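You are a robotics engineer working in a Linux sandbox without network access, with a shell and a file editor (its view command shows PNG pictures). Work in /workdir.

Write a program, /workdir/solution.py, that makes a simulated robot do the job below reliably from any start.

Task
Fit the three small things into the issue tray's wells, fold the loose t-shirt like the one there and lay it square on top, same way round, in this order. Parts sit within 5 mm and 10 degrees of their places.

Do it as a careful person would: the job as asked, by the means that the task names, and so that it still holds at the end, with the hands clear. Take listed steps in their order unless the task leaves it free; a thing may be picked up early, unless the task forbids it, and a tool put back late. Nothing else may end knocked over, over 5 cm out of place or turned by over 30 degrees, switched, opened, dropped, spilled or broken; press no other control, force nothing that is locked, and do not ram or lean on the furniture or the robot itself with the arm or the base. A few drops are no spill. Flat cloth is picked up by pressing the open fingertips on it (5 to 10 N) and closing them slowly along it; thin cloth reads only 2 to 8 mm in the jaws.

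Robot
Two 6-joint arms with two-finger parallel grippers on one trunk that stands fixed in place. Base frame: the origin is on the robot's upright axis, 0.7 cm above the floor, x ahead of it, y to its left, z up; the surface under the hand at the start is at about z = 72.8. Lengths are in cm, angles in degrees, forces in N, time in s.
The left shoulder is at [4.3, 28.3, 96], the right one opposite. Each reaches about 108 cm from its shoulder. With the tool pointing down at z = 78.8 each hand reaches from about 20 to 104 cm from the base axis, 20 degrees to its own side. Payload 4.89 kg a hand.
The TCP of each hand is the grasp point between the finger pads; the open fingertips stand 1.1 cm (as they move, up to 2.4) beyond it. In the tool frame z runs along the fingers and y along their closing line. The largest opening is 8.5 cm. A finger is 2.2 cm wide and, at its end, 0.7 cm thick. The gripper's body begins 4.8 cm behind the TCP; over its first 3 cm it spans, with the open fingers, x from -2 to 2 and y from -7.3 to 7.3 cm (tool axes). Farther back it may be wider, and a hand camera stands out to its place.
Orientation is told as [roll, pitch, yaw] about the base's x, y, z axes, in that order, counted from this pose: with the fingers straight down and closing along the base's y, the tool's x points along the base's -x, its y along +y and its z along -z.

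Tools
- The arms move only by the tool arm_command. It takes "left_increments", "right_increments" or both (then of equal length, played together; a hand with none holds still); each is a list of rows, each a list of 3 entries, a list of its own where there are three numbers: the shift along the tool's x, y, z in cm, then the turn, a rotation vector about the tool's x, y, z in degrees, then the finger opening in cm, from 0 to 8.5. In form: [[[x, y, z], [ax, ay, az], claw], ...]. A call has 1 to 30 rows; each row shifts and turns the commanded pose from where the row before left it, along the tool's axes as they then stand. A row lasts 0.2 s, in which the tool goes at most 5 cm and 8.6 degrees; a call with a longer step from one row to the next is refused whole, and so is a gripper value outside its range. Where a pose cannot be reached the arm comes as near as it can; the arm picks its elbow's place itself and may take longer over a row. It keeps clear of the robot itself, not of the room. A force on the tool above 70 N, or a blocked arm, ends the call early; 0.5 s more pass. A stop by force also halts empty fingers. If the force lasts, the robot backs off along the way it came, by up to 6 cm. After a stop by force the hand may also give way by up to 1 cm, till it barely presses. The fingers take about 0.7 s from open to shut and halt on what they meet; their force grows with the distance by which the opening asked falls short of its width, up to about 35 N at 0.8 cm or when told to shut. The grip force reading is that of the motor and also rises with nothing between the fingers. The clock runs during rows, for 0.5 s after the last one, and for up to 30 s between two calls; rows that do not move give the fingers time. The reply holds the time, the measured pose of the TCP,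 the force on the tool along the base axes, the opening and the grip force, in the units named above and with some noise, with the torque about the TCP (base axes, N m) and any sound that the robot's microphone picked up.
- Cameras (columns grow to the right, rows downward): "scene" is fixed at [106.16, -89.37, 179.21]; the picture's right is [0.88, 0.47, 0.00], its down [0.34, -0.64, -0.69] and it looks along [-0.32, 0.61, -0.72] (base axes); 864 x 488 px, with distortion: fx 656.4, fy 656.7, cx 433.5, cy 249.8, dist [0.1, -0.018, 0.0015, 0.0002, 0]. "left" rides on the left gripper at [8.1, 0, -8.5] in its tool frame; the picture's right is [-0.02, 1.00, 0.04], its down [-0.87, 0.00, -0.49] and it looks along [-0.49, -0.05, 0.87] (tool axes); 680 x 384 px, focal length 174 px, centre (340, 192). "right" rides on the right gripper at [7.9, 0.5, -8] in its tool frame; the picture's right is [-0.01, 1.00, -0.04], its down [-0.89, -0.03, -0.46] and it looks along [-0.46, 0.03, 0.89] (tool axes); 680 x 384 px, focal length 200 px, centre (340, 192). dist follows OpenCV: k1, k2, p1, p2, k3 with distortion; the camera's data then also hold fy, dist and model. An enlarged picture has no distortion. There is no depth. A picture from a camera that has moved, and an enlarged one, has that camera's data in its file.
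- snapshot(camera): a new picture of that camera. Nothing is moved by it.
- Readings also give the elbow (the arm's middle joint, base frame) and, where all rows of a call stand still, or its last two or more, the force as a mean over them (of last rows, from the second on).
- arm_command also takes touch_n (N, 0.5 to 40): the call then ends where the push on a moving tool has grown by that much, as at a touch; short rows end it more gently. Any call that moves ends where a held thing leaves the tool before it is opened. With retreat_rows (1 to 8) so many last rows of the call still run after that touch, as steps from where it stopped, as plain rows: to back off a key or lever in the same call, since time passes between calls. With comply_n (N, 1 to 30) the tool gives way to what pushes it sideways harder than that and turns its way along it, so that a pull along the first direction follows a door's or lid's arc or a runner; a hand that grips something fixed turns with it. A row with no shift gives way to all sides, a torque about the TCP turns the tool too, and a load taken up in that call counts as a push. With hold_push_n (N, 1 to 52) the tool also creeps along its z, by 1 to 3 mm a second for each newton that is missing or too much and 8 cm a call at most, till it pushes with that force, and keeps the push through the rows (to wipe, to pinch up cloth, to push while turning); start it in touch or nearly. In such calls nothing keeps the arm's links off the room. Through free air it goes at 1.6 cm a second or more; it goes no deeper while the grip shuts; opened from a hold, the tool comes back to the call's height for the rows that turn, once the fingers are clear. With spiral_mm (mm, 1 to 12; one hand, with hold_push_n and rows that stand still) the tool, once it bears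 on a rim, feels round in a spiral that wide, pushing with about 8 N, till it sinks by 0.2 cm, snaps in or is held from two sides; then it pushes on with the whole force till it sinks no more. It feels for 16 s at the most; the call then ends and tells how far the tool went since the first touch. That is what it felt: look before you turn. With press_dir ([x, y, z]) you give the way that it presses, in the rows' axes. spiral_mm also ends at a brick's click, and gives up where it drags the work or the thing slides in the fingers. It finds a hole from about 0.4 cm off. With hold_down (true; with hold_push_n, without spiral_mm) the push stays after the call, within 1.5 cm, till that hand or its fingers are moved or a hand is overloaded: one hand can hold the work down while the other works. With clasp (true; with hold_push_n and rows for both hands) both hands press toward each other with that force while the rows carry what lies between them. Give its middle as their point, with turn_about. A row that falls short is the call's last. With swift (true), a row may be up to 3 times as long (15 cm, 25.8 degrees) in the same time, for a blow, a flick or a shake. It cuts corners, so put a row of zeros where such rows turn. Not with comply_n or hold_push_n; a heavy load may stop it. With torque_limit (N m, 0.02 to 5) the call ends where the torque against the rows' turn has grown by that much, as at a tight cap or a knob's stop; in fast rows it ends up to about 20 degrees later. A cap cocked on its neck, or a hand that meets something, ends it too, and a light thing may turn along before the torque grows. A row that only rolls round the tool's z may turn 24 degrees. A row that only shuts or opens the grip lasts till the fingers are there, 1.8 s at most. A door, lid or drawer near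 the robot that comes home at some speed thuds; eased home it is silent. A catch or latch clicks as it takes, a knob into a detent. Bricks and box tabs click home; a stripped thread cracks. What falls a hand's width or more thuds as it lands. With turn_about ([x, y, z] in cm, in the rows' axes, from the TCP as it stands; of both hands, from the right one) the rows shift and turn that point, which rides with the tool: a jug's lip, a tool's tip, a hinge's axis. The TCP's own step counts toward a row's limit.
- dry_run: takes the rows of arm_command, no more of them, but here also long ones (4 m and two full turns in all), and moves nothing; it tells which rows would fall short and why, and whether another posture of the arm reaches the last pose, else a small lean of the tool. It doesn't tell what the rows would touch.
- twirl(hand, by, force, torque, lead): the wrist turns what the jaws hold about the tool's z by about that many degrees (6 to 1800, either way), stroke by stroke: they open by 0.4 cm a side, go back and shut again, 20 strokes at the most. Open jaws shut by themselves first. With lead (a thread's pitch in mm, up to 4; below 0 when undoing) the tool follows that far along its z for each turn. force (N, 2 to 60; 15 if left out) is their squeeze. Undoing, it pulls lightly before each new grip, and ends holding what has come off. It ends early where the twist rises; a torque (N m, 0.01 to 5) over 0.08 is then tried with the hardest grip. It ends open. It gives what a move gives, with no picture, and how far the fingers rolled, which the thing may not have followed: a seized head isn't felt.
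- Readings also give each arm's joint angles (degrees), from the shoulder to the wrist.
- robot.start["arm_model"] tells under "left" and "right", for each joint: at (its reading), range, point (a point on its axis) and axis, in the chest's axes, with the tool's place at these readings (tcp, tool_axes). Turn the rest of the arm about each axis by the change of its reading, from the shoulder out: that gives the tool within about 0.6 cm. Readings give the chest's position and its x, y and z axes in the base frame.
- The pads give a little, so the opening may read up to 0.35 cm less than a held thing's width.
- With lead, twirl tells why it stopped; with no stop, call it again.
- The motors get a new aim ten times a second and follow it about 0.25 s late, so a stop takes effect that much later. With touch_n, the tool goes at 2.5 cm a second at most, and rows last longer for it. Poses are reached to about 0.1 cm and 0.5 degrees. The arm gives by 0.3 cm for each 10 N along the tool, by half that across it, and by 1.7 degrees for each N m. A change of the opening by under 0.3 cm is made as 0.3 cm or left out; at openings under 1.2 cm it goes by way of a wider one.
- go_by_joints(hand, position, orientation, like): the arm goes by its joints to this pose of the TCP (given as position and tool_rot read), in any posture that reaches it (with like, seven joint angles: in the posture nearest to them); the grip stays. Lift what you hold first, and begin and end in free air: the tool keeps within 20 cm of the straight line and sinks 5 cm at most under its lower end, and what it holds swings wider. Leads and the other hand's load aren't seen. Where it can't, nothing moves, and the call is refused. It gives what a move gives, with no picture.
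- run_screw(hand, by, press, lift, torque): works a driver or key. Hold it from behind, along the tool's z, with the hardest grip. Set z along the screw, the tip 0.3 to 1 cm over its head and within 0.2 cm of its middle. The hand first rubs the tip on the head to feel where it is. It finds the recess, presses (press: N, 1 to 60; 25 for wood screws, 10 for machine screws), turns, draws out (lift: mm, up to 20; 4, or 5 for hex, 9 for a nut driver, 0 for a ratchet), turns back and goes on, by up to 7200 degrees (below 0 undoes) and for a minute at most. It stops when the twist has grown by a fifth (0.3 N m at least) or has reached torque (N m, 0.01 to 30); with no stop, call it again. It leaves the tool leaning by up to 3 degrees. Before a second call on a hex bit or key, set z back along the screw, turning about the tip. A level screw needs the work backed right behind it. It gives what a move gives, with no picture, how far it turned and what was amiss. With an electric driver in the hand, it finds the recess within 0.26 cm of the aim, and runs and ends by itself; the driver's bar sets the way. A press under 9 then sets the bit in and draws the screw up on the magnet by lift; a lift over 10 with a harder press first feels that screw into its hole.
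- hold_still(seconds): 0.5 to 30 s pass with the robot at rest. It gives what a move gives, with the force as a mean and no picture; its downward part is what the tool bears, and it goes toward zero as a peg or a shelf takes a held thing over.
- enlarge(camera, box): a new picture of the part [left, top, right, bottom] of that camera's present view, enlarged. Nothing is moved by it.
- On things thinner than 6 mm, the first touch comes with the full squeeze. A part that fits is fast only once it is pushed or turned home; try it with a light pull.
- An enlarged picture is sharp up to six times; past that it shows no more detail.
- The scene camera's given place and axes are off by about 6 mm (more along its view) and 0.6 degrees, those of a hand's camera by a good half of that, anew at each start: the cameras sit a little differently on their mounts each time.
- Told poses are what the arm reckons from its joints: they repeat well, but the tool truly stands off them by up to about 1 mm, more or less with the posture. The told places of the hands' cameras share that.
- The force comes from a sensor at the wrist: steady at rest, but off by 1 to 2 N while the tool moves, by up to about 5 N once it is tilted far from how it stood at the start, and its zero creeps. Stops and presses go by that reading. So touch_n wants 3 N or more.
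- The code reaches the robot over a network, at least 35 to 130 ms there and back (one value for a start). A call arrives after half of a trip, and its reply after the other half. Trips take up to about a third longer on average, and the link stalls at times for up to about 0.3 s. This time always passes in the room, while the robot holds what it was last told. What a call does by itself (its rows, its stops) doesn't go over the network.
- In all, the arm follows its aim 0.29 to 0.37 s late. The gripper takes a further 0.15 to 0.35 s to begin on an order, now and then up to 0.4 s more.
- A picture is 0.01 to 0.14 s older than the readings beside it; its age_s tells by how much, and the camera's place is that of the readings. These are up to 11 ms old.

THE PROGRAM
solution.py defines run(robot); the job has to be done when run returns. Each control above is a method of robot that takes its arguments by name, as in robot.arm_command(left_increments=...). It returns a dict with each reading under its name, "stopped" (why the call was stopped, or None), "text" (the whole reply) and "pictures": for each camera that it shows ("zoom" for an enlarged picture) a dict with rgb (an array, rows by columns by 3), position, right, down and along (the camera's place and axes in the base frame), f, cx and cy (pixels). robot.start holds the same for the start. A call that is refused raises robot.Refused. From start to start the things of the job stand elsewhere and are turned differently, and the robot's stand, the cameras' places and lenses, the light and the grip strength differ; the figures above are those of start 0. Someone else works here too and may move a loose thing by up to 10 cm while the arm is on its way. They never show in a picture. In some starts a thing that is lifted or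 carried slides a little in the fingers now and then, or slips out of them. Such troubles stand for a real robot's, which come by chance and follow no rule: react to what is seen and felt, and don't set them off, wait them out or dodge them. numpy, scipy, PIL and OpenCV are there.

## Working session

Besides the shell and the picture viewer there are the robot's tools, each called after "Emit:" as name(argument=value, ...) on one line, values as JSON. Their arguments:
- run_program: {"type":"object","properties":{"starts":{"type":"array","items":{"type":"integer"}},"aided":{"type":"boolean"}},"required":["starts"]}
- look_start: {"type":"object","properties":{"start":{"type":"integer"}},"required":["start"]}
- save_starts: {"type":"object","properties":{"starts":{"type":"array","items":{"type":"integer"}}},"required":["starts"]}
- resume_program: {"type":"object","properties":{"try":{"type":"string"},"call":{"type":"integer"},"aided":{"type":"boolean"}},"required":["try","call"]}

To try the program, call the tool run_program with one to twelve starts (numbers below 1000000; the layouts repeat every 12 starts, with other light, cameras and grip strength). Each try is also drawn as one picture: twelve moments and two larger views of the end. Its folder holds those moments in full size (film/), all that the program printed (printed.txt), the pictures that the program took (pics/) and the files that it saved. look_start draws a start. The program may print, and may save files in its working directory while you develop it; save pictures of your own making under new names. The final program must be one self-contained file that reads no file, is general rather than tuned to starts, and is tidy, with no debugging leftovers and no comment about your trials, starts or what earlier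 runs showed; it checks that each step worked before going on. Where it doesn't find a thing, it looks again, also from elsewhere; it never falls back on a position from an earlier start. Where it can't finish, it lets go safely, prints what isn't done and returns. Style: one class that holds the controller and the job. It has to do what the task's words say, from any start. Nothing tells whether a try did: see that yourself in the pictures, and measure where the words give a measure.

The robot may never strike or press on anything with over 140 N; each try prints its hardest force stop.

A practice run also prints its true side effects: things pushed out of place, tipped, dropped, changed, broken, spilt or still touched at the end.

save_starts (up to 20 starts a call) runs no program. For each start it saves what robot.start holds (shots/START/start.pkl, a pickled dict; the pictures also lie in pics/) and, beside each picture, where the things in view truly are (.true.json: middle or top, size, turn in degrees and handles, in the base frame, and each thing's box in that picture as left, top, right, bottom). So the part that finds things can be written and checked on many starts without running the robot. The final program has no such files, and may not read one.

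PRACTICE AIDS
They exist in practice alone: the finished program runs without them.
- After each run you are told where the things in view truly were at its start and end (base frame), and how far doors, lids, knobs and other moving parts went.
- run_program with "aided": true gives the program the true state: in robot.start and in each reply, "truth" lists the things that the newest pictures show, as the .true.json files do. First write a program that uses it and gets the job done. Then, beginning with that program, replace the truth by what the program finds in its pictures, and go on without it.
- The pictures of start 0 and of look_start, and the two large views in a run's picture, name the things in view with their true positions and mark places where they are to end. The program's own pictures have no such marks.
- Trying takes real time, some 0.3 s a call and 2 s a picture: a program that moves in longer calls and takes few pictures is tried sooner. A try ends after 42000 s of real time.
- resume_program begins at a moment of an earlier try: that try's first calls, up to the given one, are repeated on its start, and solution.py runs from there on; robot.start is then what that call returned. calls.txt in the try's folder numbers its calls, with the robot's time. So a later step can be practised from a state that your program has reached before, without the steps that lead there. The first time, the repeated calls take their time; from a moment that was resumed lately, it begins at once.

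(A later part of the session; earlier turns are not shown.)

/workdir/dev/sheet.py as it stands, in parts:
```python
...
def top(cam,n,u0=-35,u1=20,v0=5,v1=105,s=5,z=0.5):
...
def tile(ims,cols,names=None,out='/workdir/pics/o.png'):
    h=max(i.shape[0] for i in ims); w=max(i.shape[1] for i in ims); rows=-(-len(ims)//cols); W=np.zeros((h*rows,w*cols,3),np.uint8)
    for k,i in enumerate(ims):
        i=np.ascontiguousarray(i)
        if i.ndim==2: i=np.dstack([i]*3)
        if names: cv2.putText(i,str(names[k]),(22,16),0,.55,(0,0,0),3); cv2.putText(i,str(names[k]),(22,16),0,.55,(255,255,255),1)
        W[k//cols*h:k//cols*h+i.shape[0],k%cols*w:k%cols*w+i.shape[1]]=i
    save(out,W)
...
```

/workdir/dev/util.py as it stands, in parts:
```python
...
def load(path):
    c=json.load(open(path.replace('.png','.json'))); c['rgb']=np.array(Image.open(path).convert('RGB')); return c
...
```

```bash
cd /workdir && cat dev/e4.py && cat dev/util.py && cat dev/sheet.py dev/lg.py dev/fake.py
```

```text
VAR={3:dict(mode='direct',w3=5),12:dict(mode='direct',w3=8,deep=1),24:dict(mode='direct',w3=6.5,lean4=45,tens=1.0),31:dict(mode='one',w3=6.5,deep=1,w4=7),
     38:dict(mode='two',w3=5,w4=7,in4=2.5),39:dict(mode='two',w3=7,w4=5,in4=2.5,deep=1),43:dict(mode='two',w3=6,w4=8,in4=2,lean4=45,tens=1.0,deep=1),
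     45:dict(mode='two',w3=6,edge=4,w4=6,in4=1,tens=1.0),58:dict(mode='direct',w3=6.5,deep=1,peel=1),16:dict(mode='two',w3=6,edge=4,w4=7,in4=2.5,deep=1,peel=1),
     49:dict(mode='direct',w3=8,push3=10,tens=1.0,deep=1),34:dict(mode='two',w3=6,w4=6,in4=4,ridge=1)}
def spread(c,V):
    w,rows=4.5,4
    t=c.see('start'); oc=t['oc']; l=oc[3]-oc[2]; l[2]=0; l/=np.linalg.norm(l); up=np.array([l[1],-l[0],0])
    mid=(oc[2]+oc[3])/2
    a,b=19,7.5
    p=mid-a*l+(16.5-b)*up; yaw=np.degrees(np.arctan2(up[1],up[0]))
    c.move({'right':(c.W(-24,0,30),ori(0),w)},speed=24,turn=42)
    c.pinch({'left':(p[0],p[1],yaw)},w,rows,top=0.3)
    c.carry([{'left':(p[0]-6,p[1]+6,12,yaw+10)},{'left':(-22,62,18,yaw+60)}],speed=24)
    t=c.see('shoulder up'); oc=t['oc']; l=oc[0]-oc[1]; l[2]=0; l/=np.linalg.norm(l); dn=np.array([l[1],-l[0],0])
    for back in np.arange(2.0,12,.5):
        q=oc[1]+2.3*l-back*dn
        if np.linalg.norm(c.W(*q)[:2]-[6,-42])<104.5: break
    y=azim('right',c.W(*q))-c.psi
    c.pinch({'right':(q[0],q[1],y)},w,rows)
    D=70-back-b-2; vr=23+back; vl=vr+D
    c.carry([{'left':(-24,72,30,80),'right':(-5,34,25,-40)},{'left':(-30,vl,40,90),'right':(-30,vr,40,-85)},{'left':(-42,vl,40,90),'right':(-42,vr,40,-85)}],speed=24)
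    if min(c.last[h+'_grip_width'] for h in HANDS)<0.1: return
    d=10
    c.carry([{'left':(-38,vl,d,90),'right':(-38,vr,d,-85)},{'left':(-d+4,vl,d,90),'right':(-d+7,vr,d,-85)},{'left':(1.5,vl,1.5,90),'right':(5,vr,1.5,-85)}],speed=22)
    c.let_go(HANDS)
    return c.over('S1')
def marks(c,f,**k): return f(cloth_points(c.seenzoom,c.o,c.psi,**k))
def sides(c,V,t):
    far,hem,_=marks(c,spread_marks); qu=far(hem(-4)+3)-11.5
    p=t['neck']+[13.3,-2.8,0]; q=[qu,hem(qu)+2.5]; print('sides',p,q,t['oc'][1])
    c.pinch({'left':(p[0],p[1],90),'right':(q[0],q[1],-90)},5,5)
    D=np.hypot(p[0]-q[0],p[1]-q[1])+2*V.get('tens',0.4); vl,vr=55.2+D/2,55.2-D/2
    both=lambda u,z:{'left':(u,vl,z,90),'right':(u,vr,z,-90)}
    c.carry([both(-8,25),both(-4,50),both(5,54)],speed=22,hold=2); c.see('up')
    if V.get('deep'):
        c.carry([both(-8,42),both(-29,21)],speed=15); c.see('flap laid')
        c.carry([both(-15,19),both(-3,9),both(1.5,2)],speed=15); c.see('laid')
    else:
        c.carry([both(-8,43),both(-25,26)],speed=15); c.see('flap laid')
        c.carry([both(-12,17),both(-3,8),both(1.5,2)],speed=15); c.see('laid')
    c.let_go(HANDS)
    return c.over('S2')
def to_pile(c,V,yaw):
    L={'right':V.get('lean4',0)}
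    c.carry([{'right':(-4,30,42,yaw)},{'right':(5,0,42,yaw)}],speed=20); c.see('carried')
    c.carry([{'right':(20,0,38,yaw)}],speed=15); c.see('far')
    c.carry([{'right':(10,0,28,yaw)}],speed=15,lean=L); c.see('touch')
    c.carry([{'right':(-1,0,17,yaw)}],speed=15,lean=L); c.see('half')
    c.carry([{'right':(-11.5,0,4.5,yaw)}],speed=15,lean=L); c.see('down')
    c.let_go(['right'],w=4)
    c.over('S4')
def half(c,V):
    far,near,hem,(e,cu,top)=marks(c,strip_marks); vm=top-35.5; print('strip',far(25),far(88),near(25),near(88),hem,cu,top)
    um=(far(vm)+near(vm))/2; w=V['w3']
    if V['mode']!='two':
        c.move({'left':(c.W(-30,95,25),ori(-50,40,-50),8.5)},speed=24,turn=42)
        c.pinch({'right':(um,vm,0)},w,6,top=0.6,push=V.get('push3',7)); c.snap('right')
        k=V.get('peel',0)
        c.carry([{'right':(um,vm+6*k,15,0)}],speed=15); c.see('lift1')
        c.carry([{'right':(um,vm+6*k,41,0)}],speed=20); c.see('lift2'); c.snap('left')
        if V['mode']=='direct': return to_pile(c,V,-90)
        c.carry([{'right':(8,45,37,-90)},{'right':(-22,45,2.5,-90)}],speed=15); c.let_go(['right'],w=4)
    else:
        d=V.get('edge',2.5); r=(far(vm)-near(vm))/2-d
        c.move({'left':(c.W(um-r-6,vm+8,20),ori(c.psi,15,c.psi),w)},speed=24,turn=42)
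        c.pinch({'right':(um+r,vm,0),'left':(um-r,vm,0)},w,6,top=0.6,lean={'left':20}); c.snap('right')
        def pair(u,v,z,a):
            s,k=np.sin(np.radians(a))*r,np.cos(np.radians(a))*r
            return {'right':(u+k,v+s,z,a),'left':(u-k,v-s,z,a)}
        c.carry([pair(um,vm,15,0)],speed=15,lean={'left':20}); c.see('lift1')
        c.carry([pair(um,vm,39,0)],speed=20,lean={'left':20}); c.see('lift2')
        c.carry([pair(um,vm,39,-30),pair(um,vm,39,-60),pair(um,52,39,-90),pair(8,50,37,-90)],speed=15,lean={'left':20}); c.see('turned')
        c.carry([pair(-4,50,26,-90),pair(-24,50,2.5,-90)],speed=15,lean={'left':20,'right':20}); c.let_go(HANDS,w=4)
    c.over('S3')
    P=cloth_points(c.seenzoom,c.o,c.psi,z=1.2); v0,v1=np.percentile(P[:,1],[2,98]); e=line(profile(P,1,v0+2,v1-2,-1)); Q=P[P[:,0]<e(P[:,1])+8]; vm=(Q[:,1].min()+Q[:,1].max())/2
    a=-np.degrees(np.arctan(e[1])); print('package',e(vm),vm,a)
    c.move({'left':(c.W(-30,95,25),ori(-50,40,-50),8.5)},speed=24,turn=42)
    y=0 if V.get('ridge') else -90
    c.pinch({'right':(e(vm)+V.get('in4',2.5),vm,y+a)},V['w4'],6,top=1.0); c.snap('right')
    k=V.get('peel',0)
    c.carry([{'right':(e(vm)+4+8*k,vm,15,y)}],speed=15); c.see('lift3')
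    c.carry([{'right':(e(vm)+10+18*k,vm,41,y)}],speed=20); c.see('lift4'); c.snap('left')
    to_pile(c,V,y)
class K2(K):
    def zoom(s,*a): s.seenzoom=K.zoom(s,*a); return s.seenzoom
def run(robot):
    n=int(os.getcwd().split('start')[-1]); V=VAR[n]
    c = K2(robot); c.frame(*small(c))
    t=spread(c,V)
    if t is None or t['oc'][1][0]<-5 or t['neck'][1]<75: return
    t=sides(c,V,t)
    half(c,V)
import numpy as np, cv2, json, pickle
from PIL import Image
def project(cam,P):
    P=np.asarray(P,float)-np.asarray(cam['position'])
    z=P@np.asarray(cam['along']); zz=np.maximum(z,1e-3)
    x=P@np.asarray(cam['right'])/zz; y=P@np.asarray(cam['down'])/zz
    d=cam.get('dist')
    if d is not None:
        k1,k2,p1,p2,k3=d; r=np.minimum(x*x+y*y,2.0); g=1+k1*r+k2*r*r+k3*r**3
        x,y=x*g+2*p1*x*y+p2*(r+2*x*x), y*g+p1*(r+2*y*y)+2*p2*x*y
    u=cam['f']*x+cam['cx']; v=cam.get('fy',cam['f'])*y+cam['cy']
    return np.stack([np.where(z>0,u,-1e4),np.where(z>0,v,-1e4)],-1)
def ortho(cam,z,x0=50,x1=125,y0=-75,y1=65,s=10,grid=True):
    xs=x1-(np.arange(int((x1-x0)*s))+.5)/s; ys=y1-(np.arange(int((y1-y0)*s))+.5)/s
    X,Y=np.meshgrid(xs,ys,indexing='ij')
    uv=project(cam,np.stack([X,Y,np.full_like(X,z)],-1)).astype(np.float32)-0.5
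    im=cv2.remap(np.ascontiguousarray(cam['rgb']),uv[...,0],uv[...,1],cv2.INTER_CUBIC)
    if grid:
        o=im.copy()
        for x in range(int(np.ceil(x0/10))*10,int(x1)+1,10):
            r=int((x1-x)*s); cv2.line(o,(0,r),(im.shape[1],r),(255,255,255),1)
        for y in range(int(np.ceil(y0/10))*10,int(y1)+1,10):
            c=int((y1-y)*s); cv2.line(o,(c,0),(c,im.shape[0]),(255,255,255),1)
        im=cv2.addWeighted(im,.75,o,.25,0)
        for x in range(int(np.ceil(x0/10))*10,int(x1)+1,10):
            cv2.putText(im,str(x),(2,int((x1-x)*s)-2),0,.4,(255,255,255))
        for y in range(int(np.ceil(y0/10))*10,int(y1)+1,10):
            cv2.putText(im,str(y),(int((y1-y)*s)+2,12),0,.4,(255,255,255))
    return im
def load(path):
    c=json.load(open(path.replace('.png','.json'))); c['rgb']=np.array(Image.open(path).convert('RGB')); return c
def save(p,im): Image.fromarray(im).save(p)
def truth(s):
    T={}
    for c in ['scene','left','right']:
        for t in json.load(open(f'/workdir/shots/{s}/pics/000_{c}.true.json'))['things']: T[t['name']]=t
    return T
def start(s): return pickle.load(open(f'/workdir/shots/{s}/start.pkl','rb'))
import sys,glob,re
sys.path.insert(0,'/workdir/dev')
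from util import *
from base import unit,UP
def frame(n):
    T=truth(n%12); t=T['issue tray']; oc=np.array(T['yellow t-shirt']['own_corners']); h=oc[0]-oc[1]; psi=np.degrees(np.arctan2(h[1],h[0]))-90
    return np.array([*t['centre'][:2],t['foot_top_z'][0]]),psi
def num(d): return int(re.search(r'start(\d+)',d).group(1))
def top(cam,n,u0=-35,u1=20,v0=5,v1=105,s=5,z=0.5):
    o,psi=frame(n); us=u1-(np.arange(int((u1-u0)*s))+.5)/s; vs=v1-(np.arange(int((v1-v0)*s))+.5)/s
    U,V=np.meshgrid(us,vs,indexing='ij'); P=o+U[...,None]*unit(psi)+V[...,None]*unit(psi+90)+z*UP
    uv=project(cam,P).astype(np.float32)-.5; im=cv2.remap(cam['rgb'],uv[...,0],uv[...,1],cv2.INTER_CUBIC); g=im.copy()
    for u in range(-100,100,10): cv2.line(g,(0,int((u1-u)*s)),(9999,int((u1-u)*s)),(255,255,255))
    for v in range(-100,200,10): cv2.line(g,(int((v1-v)*s),0),(int((v1-v)*s),9999),(255,255,255))
    im=cv2.addWeighted(im,.8,g,.2,0)
    for u in range(-100,100,10): cv2.putText(im,str(u),(1,int((u1-u)*s)),0,.33,(255,255,255))
    for v in range(-100,200,10): cv2.putText(im,str(v),(int((v1-v)*s),im.shape[0]-3),0,.33,(255,255,255))
    return im
def tile(ims,cols,names=None,out='/workdir/pics/o.png'):
    h=max(i.shape[0] for i in ims); w=max(i.shape[1] for i in ims); rows=-(-len(ims)//cols); W=np.zeros((h*rows,w*cols,3),np.uint8)
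    for k,i in enumerate(ims):
        i=np.ascontiguousarray(i)
        if i.ndim==2: i=np.dstack([i]*3)
        if names: cv2.putText(i,str(names[k]),(22,16),0,.55,(0,0,0),3); cv2.putText(i,str(names[k]),(22,16),0,.55,(255,255,255),1)
        W[k//cols*h:k//cols*h+i.shape[0],k%cols*w:k%cols*w+i.shape[1]]=i
    save(out,W)
if __name__=='__main__':
    m=sys.argv[1]
    if m=='seq':   # seq RUN kind from to
        fs=sorted(glob.glob(f'/workdir/runs/{sys.argv[2]}/pics/*_{sys.argv[3]}.png'))[int(sys.argv[4]):int(sys.argv[5])]
        tile([cv2.resize(load(f)['rgb'],(480,271),interpolation=cv2.INTER_AREA) for f in fs],3,[f.split('/')[-1] for f in fs])
    if m=='top':   # top RUNNO index [u0 u1 v0 v1 s z cols]
        ims=[];nm=[]; a=[float(x) for x in sys.argv[4:]]
        for d in sorted(glob.glob(f'/workdir/runs/{sys.argv[2]}_start*'),key=num):
            fs=sorted(glob.glob(d+'/pics/*_zoom.png'))
            for i in map(int,sys.argv[3].split(',')):
                if -len(fs)<=i<len(fs): ims.append(top(load(fs[i]),num(d),*a[:6])); nm.append(num(d))
        tile(ims,int(a[6]) if len(a)>6 else 3,nm)
import sys,re,glob
def num(d): return int(re.search(r'start(\d+)',d).group(1))
run=sys.argv[1]; frm=sys.argv[2]; only=[int(x) for x in sys.argv[3:]]
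for d in sorted(glob.glob(f'/workdir/runs/{run}_start*'),key=num):
    if only and num(d) not in only: continue
    t=open(d+'/log.txt').read(); t=t[t.find(frm):]
    out=[]
    for m in re.finditer(r'\] ([\w ]+) stop=(\w+).*((?:\n     [lr] .*)+)',t):
        hs=re.findall(r'([lr]) \[.*F\[(.*?)\] w(\S+) g(\S+)',m.group(3))
        if m.group(1) in('over','let go','to pinch','move'): continue
        out.append(m.group(1)[:1].upper()+('!' if m.group(2)!='None' else '')+':'+'/'.join(f"{float(w):.2f}"[1:]+(f"({max(abs(float(x)) for x in f.split(',')):.0f})" if max(abs(float(x)) for x in f.split(','))>3.5 else '') for h,f,w,g in hs))
    print(num(d),' '.join(out), set(re.findall(r'NOTE.*|stop=[^N].*',t)))
"""Kinematic stand-in that checks row limits and syntax before a real try."""
import numpy as np, pickle, sys, os
from scipy.spatial.transform import Rotation as Rot
sys.path.insert(0,'/workdir/dev')
import util
D=np.diag([-1.,1,-1])
import glob
Z=util.load(sorted(glob.glob('/workdir/runs/007_start10/pics/*zoom.png'))[1])
class Fake:
    class Refused(Exception): pass
    def __init__(s,n):
        s.start=util.start(n); s.T=list(util.truth(n%12).values()); s.start['truth']=s.T; s.t=0
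        s.P={h:(np.array(s.start[h+'_position']),D.copy()) for h in('left','right')}; s.w={'left':8.5,'right':8.5}
    def reply(s):
        r=dict(s.start); r['clock']=round(s.t,1)
        for h,(p,R) in s.P.items():
            r[h+'_position']=list(np.round(p,2).tolist()); r[h+'_tool_rot']=np.round(Rot.from_matrix(R@D).as_euler('xyz',degrees=True),1).tolist(); r[h+'_grip_width']=max(s.w[h],.28)
        r['pictures']=dict(r['pictures'],zoom=Z); return r
    def arm_command(s,left_increments=None,right_increments=None,**k):
        m=3 if k.get('swift') else 1
        if left_increments and right_increments: assert len(left_increments)==len(right_increments)
        for h,rows in(('left',left_increments),('right',right_increments)):
            if not rows: continue
            assert len(rows)<=30; p,R=s.P[h]; n=len(rows)
            for d,w,c in rows:
                assert np.linalg.norm(d)<=5*m and np.linalg.norm(w)<=8.6*m and 0<=c<=8.5,(d,w,c)
                p=p+R@d; R=R@Rot.from_rotvec(w,degrees=True).as_matrix(); s.w[h]=c
            s.P[h]=(p,R)
        s.t+=n*.2+.6; return s.reply()
    def snapshot(s,**k): return s.reply()
    enlarge=hold_still=snapshot
if __name__=='__main__':
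    for n in map(int,sys.argv[1:]):
        d=f'/tmp/fake/x_start{n}'; os.makedirs(d,exist_ok=True); os.chdir(d); open('log.txt','w')
        g={}; exec(compile(open('/workdir/solution.py').read().replace(': return\n',': pass\n'),'/workdir/solution.py','exec'),g); f=Fake(n); g['run'](f); print(n,'ok',round(f.t,1),[l.strip() for l in open('log.txt') if 'UNREACH' in l][:5])
```

Emit:
run_program(starts=[3,12,24,31,38,39,43,45,58,16,49,34], aided=true)

```text
start 3: the program ran to its end; ended at 169 s after 90 calls; force stops 0; side effects: none; picture: runs/008_start3/film.png
truly, at the start (base frame, cm): log book middle [70.0, 30.8, 74.4], turned -92.0 degrees; earpiece case middle [93.0, -20.7, 74.7], turned -58.0 degrees; torch middle [85.4, -22.4, 78.1], turned -106.0 degrees; yellow t-shirt middle [86.6, 10.9, 73.9], its own corners (two of the hem, then the upper outer ends) [[109.6, 37.3, 73.7], [106.1, -12.4, 73.7], [71.6, -24.8, 73.8], [103.4, 39.6, 73.8]], the middle of its top edge [99.3, 1.3, 74.1], 61% lying open; issue tray middle [87.0, -47.3, 74.6], turned -94.0 degrees; folded yellow t-shirt middle [91.6, -47.6, 74.8]
truly, at the end (base frame, cm): log book middle [66.2, -35.8, 75.0], turned -94.0 degrees; earpiece case middle [65.5, -46.8, 75.3], turned -60.0 degrees; torch middle [64.8, -56.8, 78.7], turned -106.0 degrees; yellow t-shirt middle [94.6, -45.8, 78.3], its own corners (two of the hem, then the upper outer ends) [[94.4, -40.4, 76.0], [100.9, -57.3, 75.9], [109.2, -42.0, 76.2], [104.4, -39.1, 75.9]], the middle of its top edge [105.5, -46.8, 76.4], 20% lying open; issue tray middle [87.0, -47.3, 74.6], turned -94.0 degrees; folded yellow t-shirt middle [91.6, -47.6, 74.8]

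start 12: the program ran to its end; ended at 166 s after 90 calls; force stops 0; side effects: none; picture: runs/008_start12/film.png
truly, at the start (base frame, cm): log book middle [69.2, 30.0, 73.7], turned -82.0 degrees; earpiece case middle [94.9, -23.9, 74.0], turned -130.0 degrees; torch middle [85.1, -25.2, 77.5], turned -109.0 degrees; yellow t-shirt middle [86.3, 11.0, 73.3], its own corners (two of the hem, then the upper outer ends) [[110.0, 36.6, 73.0], [105.1, -12.9, 73.0], [70.3, -24.4, 73.1], [103.9, 39.1, 73.1]], the middle of its top edge [98.7, 1.0, 73.4], 61% lying open; issue tray middle [85.1, -47.3, 73.9], turned -96.0 degrees; folded yellow t-shirt middle [89.7, -47.7, 74.2]
truly, at the end (base frame, cm): log book middle [64.6, -35.3, 74.3], turned -96.0 degrees; earpiece case middle [63.6, -46.2, 74.6], turned -129.0 degrees; torch middle [62.6, -56.1, 78.1], turned -109.0 degrees; yellow t-shirt middle [87.7, -48.0, 77.1], its own corners (two of the hem, then the upper outer ends) [[99.2, -46.2, 75.5], [98.0, -48.5, 75.5], [97.7, -41.5, 76.8], [94.7, -50.3, 78.0]], the middle of its top edge [104.8, -50.5, 77.9], 21% lying open; issue tray middle [85.1, -47.3, 73.9], turned -96.0 degrees; folded yellow t-shirt middle [89.7, -47.7, 74.2]

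start 24: the program ran to its end; ended at 168 s after 90 calls; force stops 0; side effects: none; picture: runs/008_start24/film.png
truly, at the start (base frame, cm): log book middle [69.2, 30.0, 73.7], turned -82.0 degrees; earpiece case middle [94.9, -23.9, 74.0], turned -130.0 degrees; torch middle [85.1, -25.2, 77.5], turned -109.0 degrees; yellow t-shirt middle [86.3, 11.0, 73.3], its own corners (two of the hem, then the upper outer ends) [[110.0, 36.6, 73.0], [105.1, -12.9, 73.0], [70.3, -24.4, 73.1], [103.9, 39.1, 73.1]], the middle of its top edge [98.7, 1.0, 73.4], 61% lying open; cleaning cloth middle [17.9, -88.1, 72.9], its own corners [[30.5, -74.7, 72.9], [5.5, -75.4, 72.9], [5.8, -100.6, 72.9], [30.8, -100.0, 73.0]], 100% lying open
truly, at the end (base frame, cm): log book middle [64.6, -35.3, 74.3], turned -95.0 degrees; earpiece case middle [63.6, -46.3, 74.6], turned -128.0 degrees; torch middle [62.7, -56.1, 78.1], turned -109.0 degrees; yellow t-shirt middle [89.2, -47.1, 77.7], its own corners (two of the hem, then the upper outer ends) [[99.4, -47.4, 75.3], [97.6, -53.6, 75.3], [100.1, -42.4, 77.2], [94.2, -50.3, 79.1]], the middle of its top edge [104.5, -51.4, 77.5], 19% lying open; issue tray middle [85.1, -47.3, 73.9], turned -96.0 degrees; folded yellow t-shirt middle [89.7, -47.7, 74.2]

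start 31: the program ran to its end; ended at 190 s after 104 calls; force stops 0; side effects: none; picture: runs/008_start31/film.png
truly, at the start (base frame, cm): log book middle [69.7, 28.1, 75.2], turned -89.0 degrees; earpiece case middle [92.0, -15.0, 75.5], turned -90.0 degrees; torch middle [85.8, -22.8, 79.0], turned -71.0 degrees; yellow t-shirt middle [85.8, 12.7, 74.8], its own corners (two of the hem, then the upper outer ends) [[108.4, 39.4, 74.5], [105.6, -10.3, 74.5], [71.3, -23.2, 74.6], [102.2, 41.6, 74.6]], the middle of its top edge [98.6, 3.3, 74.9], 61% lying open; issue tray middle [87.0, -45.5, 75.4], turned -93.0 degrees
truly, at the end (base frame, cm): log book middle [66.0, -34.3, 75.8], turned -93.0 degrees; earpiece case middle [65.6, -45.2, 76.1], turned -87.0 degrees; torch middle [64.9, -55.4, 79.6], turned -71.0 degrees; yellow t-shirt middle [86.4, -45.8, 78.6], its own corners (two of the hem, then the upper outer ends) [[97.8, -44.9, 76.8], [94.5, -47.0, 77.0], [96.1, -38.5, 78.6], [90.4, -50.2, 79.0]], the middle of its top edge [102.6, -46.3, 77.5], 22% lying open; issue tray middle [87.0, -45.5, 75.4], turned -93.0 degrees; folded yellow t-shirt middle [91.6, -45.8, 75.7]

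start 38: the program ran to its end; ended at 194 s after 105 calls; force stops 0; side effects: none; picture: runs/008_start38/film.png
truly, at the start (base frame, cm): log book middle [66.8, 20.0, 74.4], turned -89.0 degrees; earpiece case middle [89.8, -24.7, 74.7], turned -105.0 degrees; torch middle [82.9, -30.4, 78.1], turned -94.0 degrees; yellow t-shirt middle [85.5, 6.5, 73.9], its own corners (two of the hem, then the upper outer ends) [[110.6, 30.8, 73.7], [103.0, -18.4, 73.7], [67.6, -27.9, 73.8], [104.6, 33.6, 73.8]], the middle of its top edge [97.4, -4.2, 74.1], 61% lying open; issue tray middle [81.1, -51.7, 74.6], turned -99.0 degrees; folded yellow t-shirt middle [85.7, -52.3, 74.8]
truly, at the end (base frame, cm): log book middle [61.4, -38.5, 75.0], turned -99.0 degrees; earpiece case middle [59.7, -49.4, 75.3], turned -100.0 degrees; torch middle [58.2, -59.4, 78.7], turned -94.0 degrees; yellow t-shirt middle [83.6, -51.8, 78.1], its own corners (two of the hem, then the upper outer ends) [[95.7, -53.1, 76.3], [96.3, -60.2, 77.7], [92.8, -51.7, 78.0], [98.3, -45.8, 75.9]], the middle of its top edge [98.3, -51.5, 80.4], 24% lying open; issue tray middle [81.1, -51.7, 74.6], turned -99.0 degrees; folded yellow t-shirt middle [85.7, -52.3, 74.8]

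start 39: the program ran to its end; ended at 197 s after 105 calls; force stops 0; side effects: none; picture: runs/008_start39/film.png
truly, at the start (base frame, cm): log book middle [70.0, 30.8, 74.4], turned -92.0 degrees; earpiece case middle [93.0, -20.7, 74.7], turned -58.0 degrees; torch middle [85.4, -22.4, 78.1], turned -106.0 degrees; yellow t-shirt middle [86.6, 10.9, 73.9], its own corners (two of the hem, then the upper outer ends) [[109.6, 37.2, 73.7], [106.1, -12.4, 73.7], [71.6, -24.8, 73.8], [103.4, 39.5, 73.8]], the middle of its top edge [99.3, 1.2, 74.1], 61% lying open; issue tray middle [87.0, -47.4, 74.6], turned -94.0 degrees; folded yellow t-shirt middle [91.6, -47.7, 74.8]
truly, at the end (base frame, cm): log book middle [66.2, -35.8, 75.0], turned -94.0 degrees; earpiece case middle [65.4, -46.8, 75.3], turned -60.0 degrees; torch middle [64.8, -56.9, 78.7], turned -106.0 degrees; yellow t-shirt middle [92.7, -47.1, 77.9], its own corners (two of the hem, then the upper outer ends) [[104.1, -46.7, 76.0], [101.7, -52.4, 75.9], [105.8, -50.3, 76.0], [102.1, -40.2, 75.9]], the middle of its top edge [105.7, -54.8, 77.8], 24% lying open; issue tray middle [87.0, -47.4, 74.6], turned -94.0 degrees; folded yellow t-shirt middle [91.6, -47.7, 74.8]

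start 43: the program ran to its end; ended at 201 s after 105 calls; force stops 0; side effects: none; picture: runs/008_start43/film.png
truly, at the start (base frame, cm): log book middle [69.7, 28.1, 75.2], turned -89.0 degrees; earpiece case middle [92.0, -15.0, 75.5], turned -90.0 degrees; torch middle [85.8, -22.8, 79.0], turned -71.0 degrees; yellow t-shirt middle [85.8, 12.7, 74.8], its own corners (two of the hem, then the upper outer ends) [[108.4, 39.4, 74.5], [105.6, -10.3, 74.5], [71.3, -23.2, 74.6], [102.2, 41.6, 74.6]], the middle of its top edge [98.6, 3.3, 74.9], 61% lying open; cleaning cloth middle [21.6, -89.1, 74.4], its own corners [[33.6, -75.2, 74.4], [8.7, -76.9, 74.4], [10.1, -102.1, 74.4], [35.0, -100.4, 74.5]], 100% lying open
truly, at the end (base frame, cm): log book middle [66.0, -34.2, 75.8], turned -93.0 degrees; earpiece case middle [65.5, -45.1, 76.1], turned -88.0 degrees; torch middle [64.9, -55.2, 79.6], turned -71.0 degrees; yellow t-shirt middle [91.3, -43.4, 78.9], its own corners (two of the hem, then the upper outer ends) [[103.8, -40.2, 76.8], [101.1, -49.4, 76.8], [104.7, -46.9, 77.0], [103.1, -34.0, 76.7]], the middle of its top edge [105.3, -47.8, 80.3], 23% lying open; issue tray middle [87.0, -45.5, 75.4], turned -93.0 degrees; folded yellow t-shirt middle [91.6, -45.8, 75.7]

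start 45: the program ran to its end; ended at 191 s after 105 calls; force stops 0; side effects: none; picture: runs/008_start45/film.png
truly, at the start (base frame, cm): log book middle [69.5, 24.8, 74.1], turned -126.0 degrees; earpiece case middle [94.9, -26.3, 74.4], turned -85.0 degrees; torch middle [85.6, -25.4, 77.8], turned -62.0 degrees; yellow t-shirt middle [87.0, 9.9, 73.6], its own corners (two of the hem, then the upper outer ends) [[111.1, 35.1, 73.3], [105.4, -14.3, 73.3], [70.4, -25.2, 73.4], [105.0, 37.7, 73.4]], the middle of its top edge [99.2, -0.4, 73.8], 61% lying open; issue tray middle [84.8, -48.4, 74.3], turned -97.0 degrees; folded yellow t-shirt middle [89.4, -48.9, 74.5]
truly, at the end (base frame, cm): log book middle [64.6, -36.0, 74.7], turned -97.0 degrees; earpiece case middle [63.3, -46.8, 75.0], turned -85.0 degrees; torch middle [62.2, -56.7, 78.4], turned -62.0 degrees; yellow t-shirt middle [89.0, -49.6, 77.4], its own corners (two of the hem, then the upper outer ends) [[100.4, -50.0, 75.7], [99.4, -48.3, 77.3], [97.3, -55.4, 78.7], [103.6, -40.9, 75.6]], the middle of its top edge [102.5, -58.3, 76.6], 21% lying open; issue tray middle [84.8, -48.4, 74.3], turned -97.0 degrees; folded yellow t-shirt middle [89.4, -48.9, 74.5]

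start 58: the program ran to its end; ended at 171 s after 90 calls; force stops 0; side effects: none; picture: runs/008_start58/film.png
truly, at the start (base frame, cm): log book middle [67.1, 31.0, 73.8], turned -67.0 degrees; earpiece case middle [91.8, -23.4, 74.1], turned -97.0 degrees; torch middle [92.1, -15.6, 77.5], turned -111.0 degrees; yellow t-shirt middle [85.5, 12.1, 73.3], its own corners (two of the hem, then the upper outer ends) [[108.2, 38.7, 73.0], [105.2, -11.0, 73.0], [70.8, -23.7, 73.2], [102.0, 40.9, 73.2]], the middle of its top edge [98.3, 2.6, 73.5], 61% lying open; issue tray middle [86.4, -46.1, 74.0], turned -94.0 degrees; folded yellow t-shirt middle [91.0, -46.4, 74.2]
truly, at the end (base frame, cm): log book middle [65.5, -34.7, 74.4], turned -94.0 degrees; earpiece case middle [64.8, -45.8, 74.7], turned -95.0 degrees; torch middle [64.3, -55.8, 78.1], turned -111.0 degrees; yellow t-shirt middle [88.8, -46.5, 77.3], its own corners (two of the hem, then the upper outer ends) [[102.0, -47.7, 75.6], [101.8, -48.9, 77.3], [98.1, -40.5, 76.9], [96.6, -49.1, 78.4]], the middle of its top edge [105.7, -48.9, 76.4], 22% lying open; issue tray middle [86.4, -46.1, 74.0], turned -94.0 degrees; folded yellow t-shirt middle [91.0, -46.4, 74.2]

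start 16: the program ran to its end; ended at 209 s after 105 calls; force stops 0; side effects: none; picture: runs/008_start16/film.png
truly, at the start (base frame, cm): log book middle [65.4, 29.3, 73.5], turned -78.0 degrees; earpiece case middle [95.2, -19.6, 73.8], turned -79.0 degrees; torch middle [86.1, -20.9, 77.3], turned -125.0 degrees; yellow t-shirt middle [85.5, 14.5, 73.1], its own corners (two of the hem, then the upper outer ends) [[107.2, 41.9, 72.8], [106.1, -7.8, 72.8], [72.2, -21.9, 72.9], [100.9, 43.9, 72.9]], the middle of its top edge [98.6, 5.5, 73.2], 61% lying open; issue tray middle [88.7, -43.6, 73.7], turned -91.0 degrees; folded yellow t-shirt middle [93.3, -43.7, 74.0]
truly, at the end (base frame, cm): log book middle [67.4, -33.2, 74.1], turned -91.0 degrees; earpiece case middle [67.3, -44.2, 74.4], turned -80.0 degrees; torch middle [66.9, -54.2, 77.9], turned -124.0 degrees; yellow t-shirt middle [90.9, -42.8, 77.4], its own corners (two of the hem, then the upper outer ends) [[107.1, -38.7, 76.3], [103.0, -48.2, 77.2], [100.2, -42.4, 78.6], [101.0, -44.2, 76.8]], the middle of its top edge [105.5, -44.5, 79.1], 22% lying open; issue tray middle [88.7, -43.6, 73.7], turned -91.0 degrees; folded yellow t-shirt middle [93.3, -43.7, 74.0]

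start 49: the program ran to its end; ended at 172 s after 90 calls; force stops 0; side effects: none; picture: runs/008_start49/film.png
truly, at the start (base frame, cm): log book middle [65.4, 26.2, 75.1], turned -97.0 degrees; earpiece case middle [93.4, -15.5, 75.4], turned -85.0 degrees; torch middle [80.3, -20.1, 78.8], turned -106.0 degrees; yellow t-shirt middle [84.3, 16.3, 74.7], its own corners (two of the hem, then the upper outer ends) [[106.5, 43.3, 74.4], [104.5, -6.4, 74.4], [70.4, -19.9, 74.5], [100.2, 45.5, 74.5]], the middle of its top edge [97.3, 7.1, 74.8], 61% lying open; issue tray middle [86.6, -41.9, 75.3], turned -92.0 degrees
truly, at the end (base frame, cm): log book middle [65.4, -31.0, 75.7], turned -92.0 degrees; earpiece case middle [65.1, -42.1, 76.0], turned -87.0 degrees; torch middle [64.7, -52.0, 79.4], turned -106.0 degrees; yellow t-shirt middle [89.8, -40.2, 78.7], its own corners (two of the hem, then the upper outer ends) [[102.1, -40.7, 76.9], [98.5, -38.4, 76.6], [103.2, -36.0, 79.2], [94.1, -44.6, 79.1]], the middle of its top edge [105.3, -42.1, 76.7], 21% lying open; issue tray middle [86.6, -41.9, 75.3], turned -92.0 degrees; folded yellow t-shirt middle [91.2, -42.1, 75.5]

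start 34: the program ran to its end; ended at 195 s after 105 calls; force stops 0; side effects: none; picture: runs/008_start34/film.png
truly, at the start (base frame, cm): log book middle [67.1, 31.0, 73.8], turned -67.0 degrees; earpiece case middle [91.8, -23.4, 74.1], turned -97.0 degrees; torch middle [92.1, -15.6, 77.5], turned -111.0 degrees; yellow t-shirt middle [85.5, 12.1, 73.3], its own corners (two of the hem, then the upper outer ends) [[108.2, 38.7, 73.0], [105.2, -11.0, 73.0], [70.8, -23.7, 73.2], [102.0, 40.9, 73.2]], the middle of its top edge [98.3, 2.6, 73.5], 61% lying open; issue tray middle [86.4, -46.1, 74.0], turned -94.0 degrees; folded yellow t-shirt middle [91.0, -46.4, 74.2]
truly, at the end (base frame, cm): log book middle [65.5, -34.8, 74.4], turned -94.0 degrees; earpiece case middle [64.8, -45.8, 74.7], turned -95.0 degrees; torch middle [64.3, -55.7, 78.1], turned -111.0 degrees; yellow t-shirt middle [89.4, -47.3, 77.9], its own corners (two of the hem, then the upper outer ends) [[106.2, -42.4, 75.9], [99.0, -54.3, 78.2], [98.7, -50.0, 78.8], [102.6, -50.0, 75.4]], the middle of its top edge [102.1, -57.8, 76.6], 20% lying open; issue tray middle [86.4, -46.1, 74.0], turned -94.0 degrees; folded yellow t-shirt middle [91.0, -46.4, 74.2]
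```

```bash
cd /workdir && python dev/lg.py 008 'SEE start' && python dev/sheet.py top 008 -1 -28 32 -25 25 7 4 4
```

```text
3 P:.36(8) C:.36 P:.36(7) C:.36/.36 C:.36/.36 P:.36(7)/.36(7) C:.36/.36 C:.36/.36 C:.36/.36 P:.64(7) C:.36 C:.36 C:.31 C:.31 C:.31 C:.31 C:.31 set()
12 P:.37(6) C:.37 P:.43(7) C:.37/.40 C:.37/.40 P:.37(7)/.43(7) C:.37/.37 C:.37/.37 C:.37/.37 P:.68(7) C:.65 C:.65 C:.59 C:.59 C:.59 C:.59 C:.65 set()
16 P:.38(7) C:.38 P:.38(6) C:.38/.38 C:.38/.38 P:.38(7)/.32(7) C:.35/.32 C:.35/.32 C:.35/.32 P:.48(7)/.70(7) C:.48/.67 C:.45/.67 C:.45/.64 C:.45/.64 P:.70(6) C:.70 C:.67 C:.67 C:.67 C:.64 C:.64 C:.64 set()
24 P:.41(7) C:.36 P:.43(7) C:.36/.41 C:.41/.41 P:.31(7)/.36(7) C:.31/.31 C:.31/.31 C:.31/.31 P:.43(7) C:.43 C:.43 C:.41 C:.41 C:.41 C:.41 C:.41 set()
31 P:.40(7) C:.36 P:.33(6) C:.36/.33 C:.40/.33 P:.40(7)/.43(6) C:.40/.40 C:.40/.40 C:.40/.40 P:.56(6) C:.56 C:.53 C:.40 P:.82(8) C:.79 C:.79 C:.79 C:.79 C:.76 C:.76 C:.76 set()
34 P:.35(8) C:.35 P:.35(8) C:.35/.35 C:.35/.35 P:.41(7)/.43(7) C:.35/.41 C:.35/.41 C:.35/.41 P:.68(7)/.76(9) C:.65/.68 C:.65/.68 C:.59/.65 C:.59/.68 P:.49(7) C:.49 C:.49 C:.49 C:.49 C:.49 C:.49 C:.43 set()
38 P:.36(8) C:.36 P:.36(7) C:.36/.33 C:.36/.33 P:.33(7)/.36(7) C:.33(5)/.36 C:.33/.36 C:.33/.36 P:.64(7)/.64(8) C:.60/.60 C:.60/.60 C:.52/.56(4) C:.52/.56 P:.60(7) C:.48 C:.48 C:.48 C:.48 C:.48 C:.48 C:.48 set()
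39 P:.35(7) C:.35 P:.35(7) C:.35/.35 C:.35/.35 P:.41(7)/.81(6) C:.41/.35 C:.41/.35 C:.41/.35 P:.76(7)/.68(8) C:.73/.65 C:.73/.65 C:.73/.59 C:.73/.59 P:.65(8) C:.59 C:.59 C:.59 C:.59 C:.57 C:.51 C:.51 set()
43 P:.42(7) C:.42 P:.30(7) C:.34/.30 C:.34/.30 P:.46(6)/.34(7) C:.42/.34 C:.42/.34 C:.42/.34 P:.68(7)/.68(7) C:.65/.65 C:.65/.65 C:.65/.61 C:.61/.61 P:.80(7) C:.72 C:.72 C:.72 C:.72 C:.72 C:.72 C:.72 set()
45 P:.36(7) C:.36 P:.36(7) C:.36/.33 C:.36/.33 P:.36(7)/.43(7) C:.36/.40 C:.36/.40 C:.36/.40 P:.73(7)/.63(7) C:.69/.59 C:.69/.59 C:.63/.59 C:.63/.56 P:.43(7) C:.43 C:.43 C:.43 C:.43 C:.43 C:.43 C:.43 set()
49 P:.41(7) C:.35 P:.41(7) C:.35/.41 C:.35/.41 P:.32(8)/.35(7) C:.32/.35 C:.32/.35 C:.32/.35 P:.49(9) C:.49 C:.49 C:.43 C:.43 C:.43 C:.43 C:.43 set()
58 P:.40(7) C:.36 P:.40(7) C:.36/.36 C:.36/.36 P:.36(7)/.36(8) C:.36/.32 C:.36/.32 C:.36/.32 P:.68(7) C:.65 C:.65 C:.61 C:.61 C:.50 C:.50 C:.50 set()
```

View /workdir/pics/o.png

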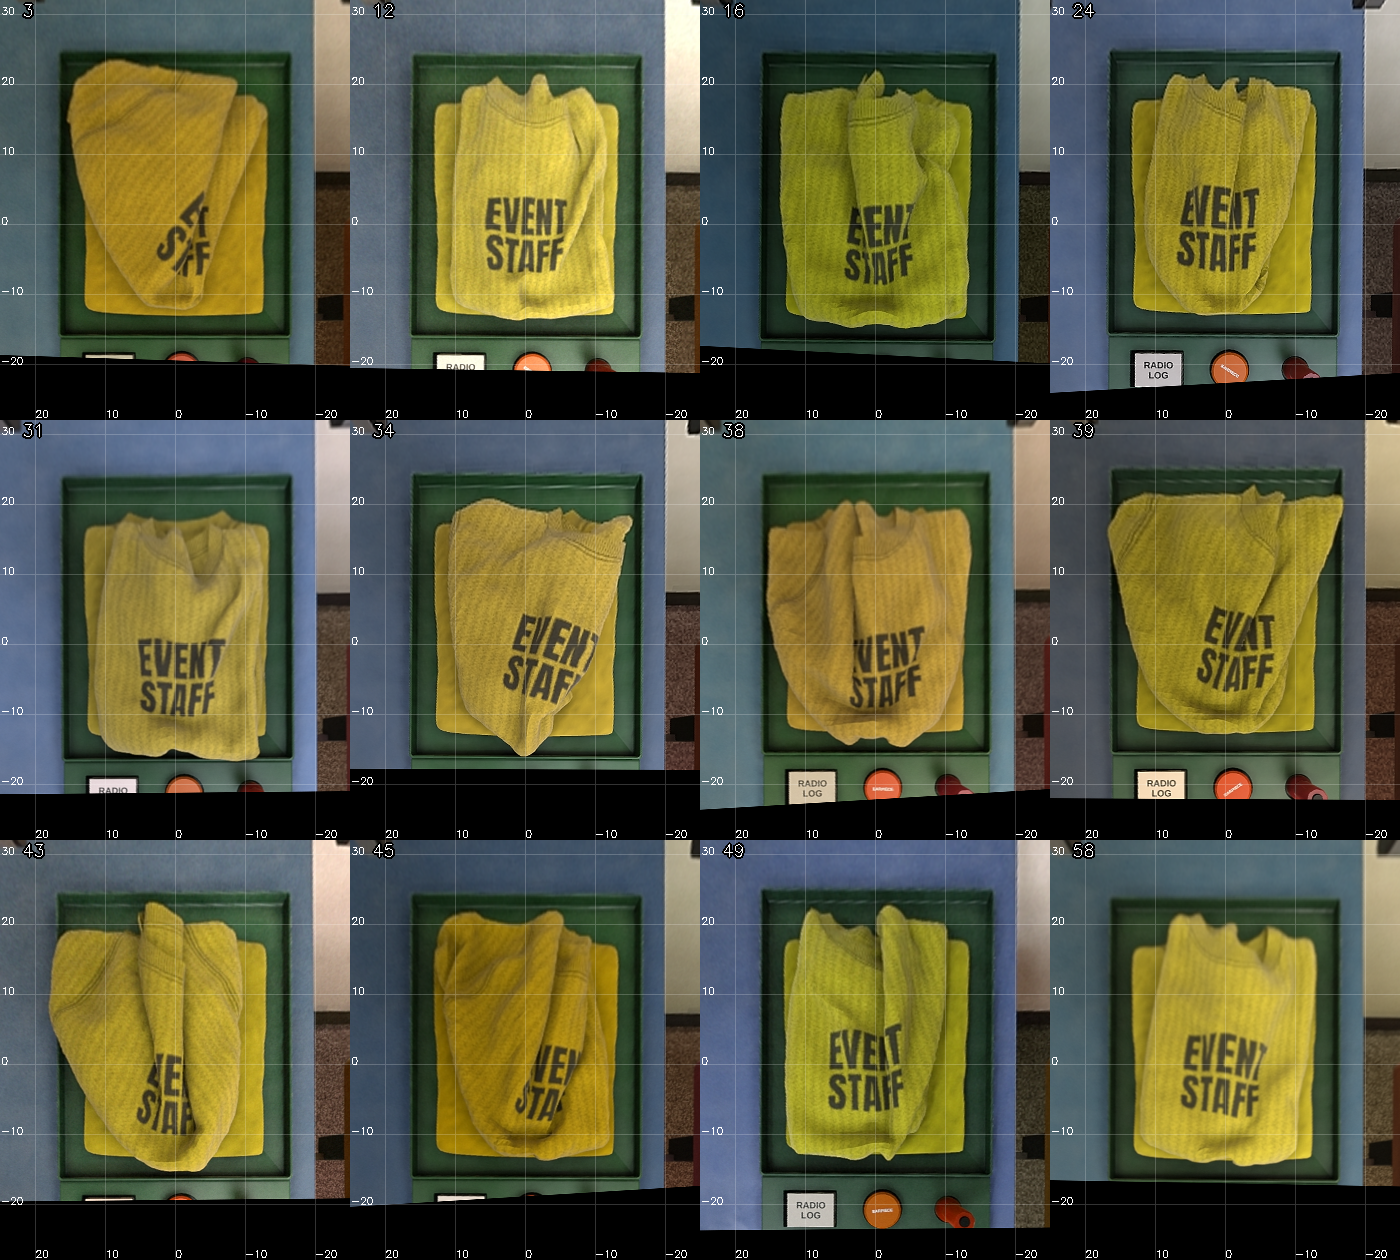

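```bash
cd /workdir && python dev/sheet.py top 008 1 -32 10 12 100 5 0.8 3 && cp pics/o.png pics/o1.png && python - <<'E'
import sys; sys.path.insert(0,'dev')
from sheet import *
ims=[];nm=[]
for n in (16,31,34,38,39,43,45):
    fs=sorted(glob.glob(f'runs/008_start{n}/pics/*_zoom.png')); ims.append(top(load(fs[2]),n,-32,20,25,75,7,1.5)); nm.append(n)
tile(ims,4,nm)
E
```

```text
(no output)
```

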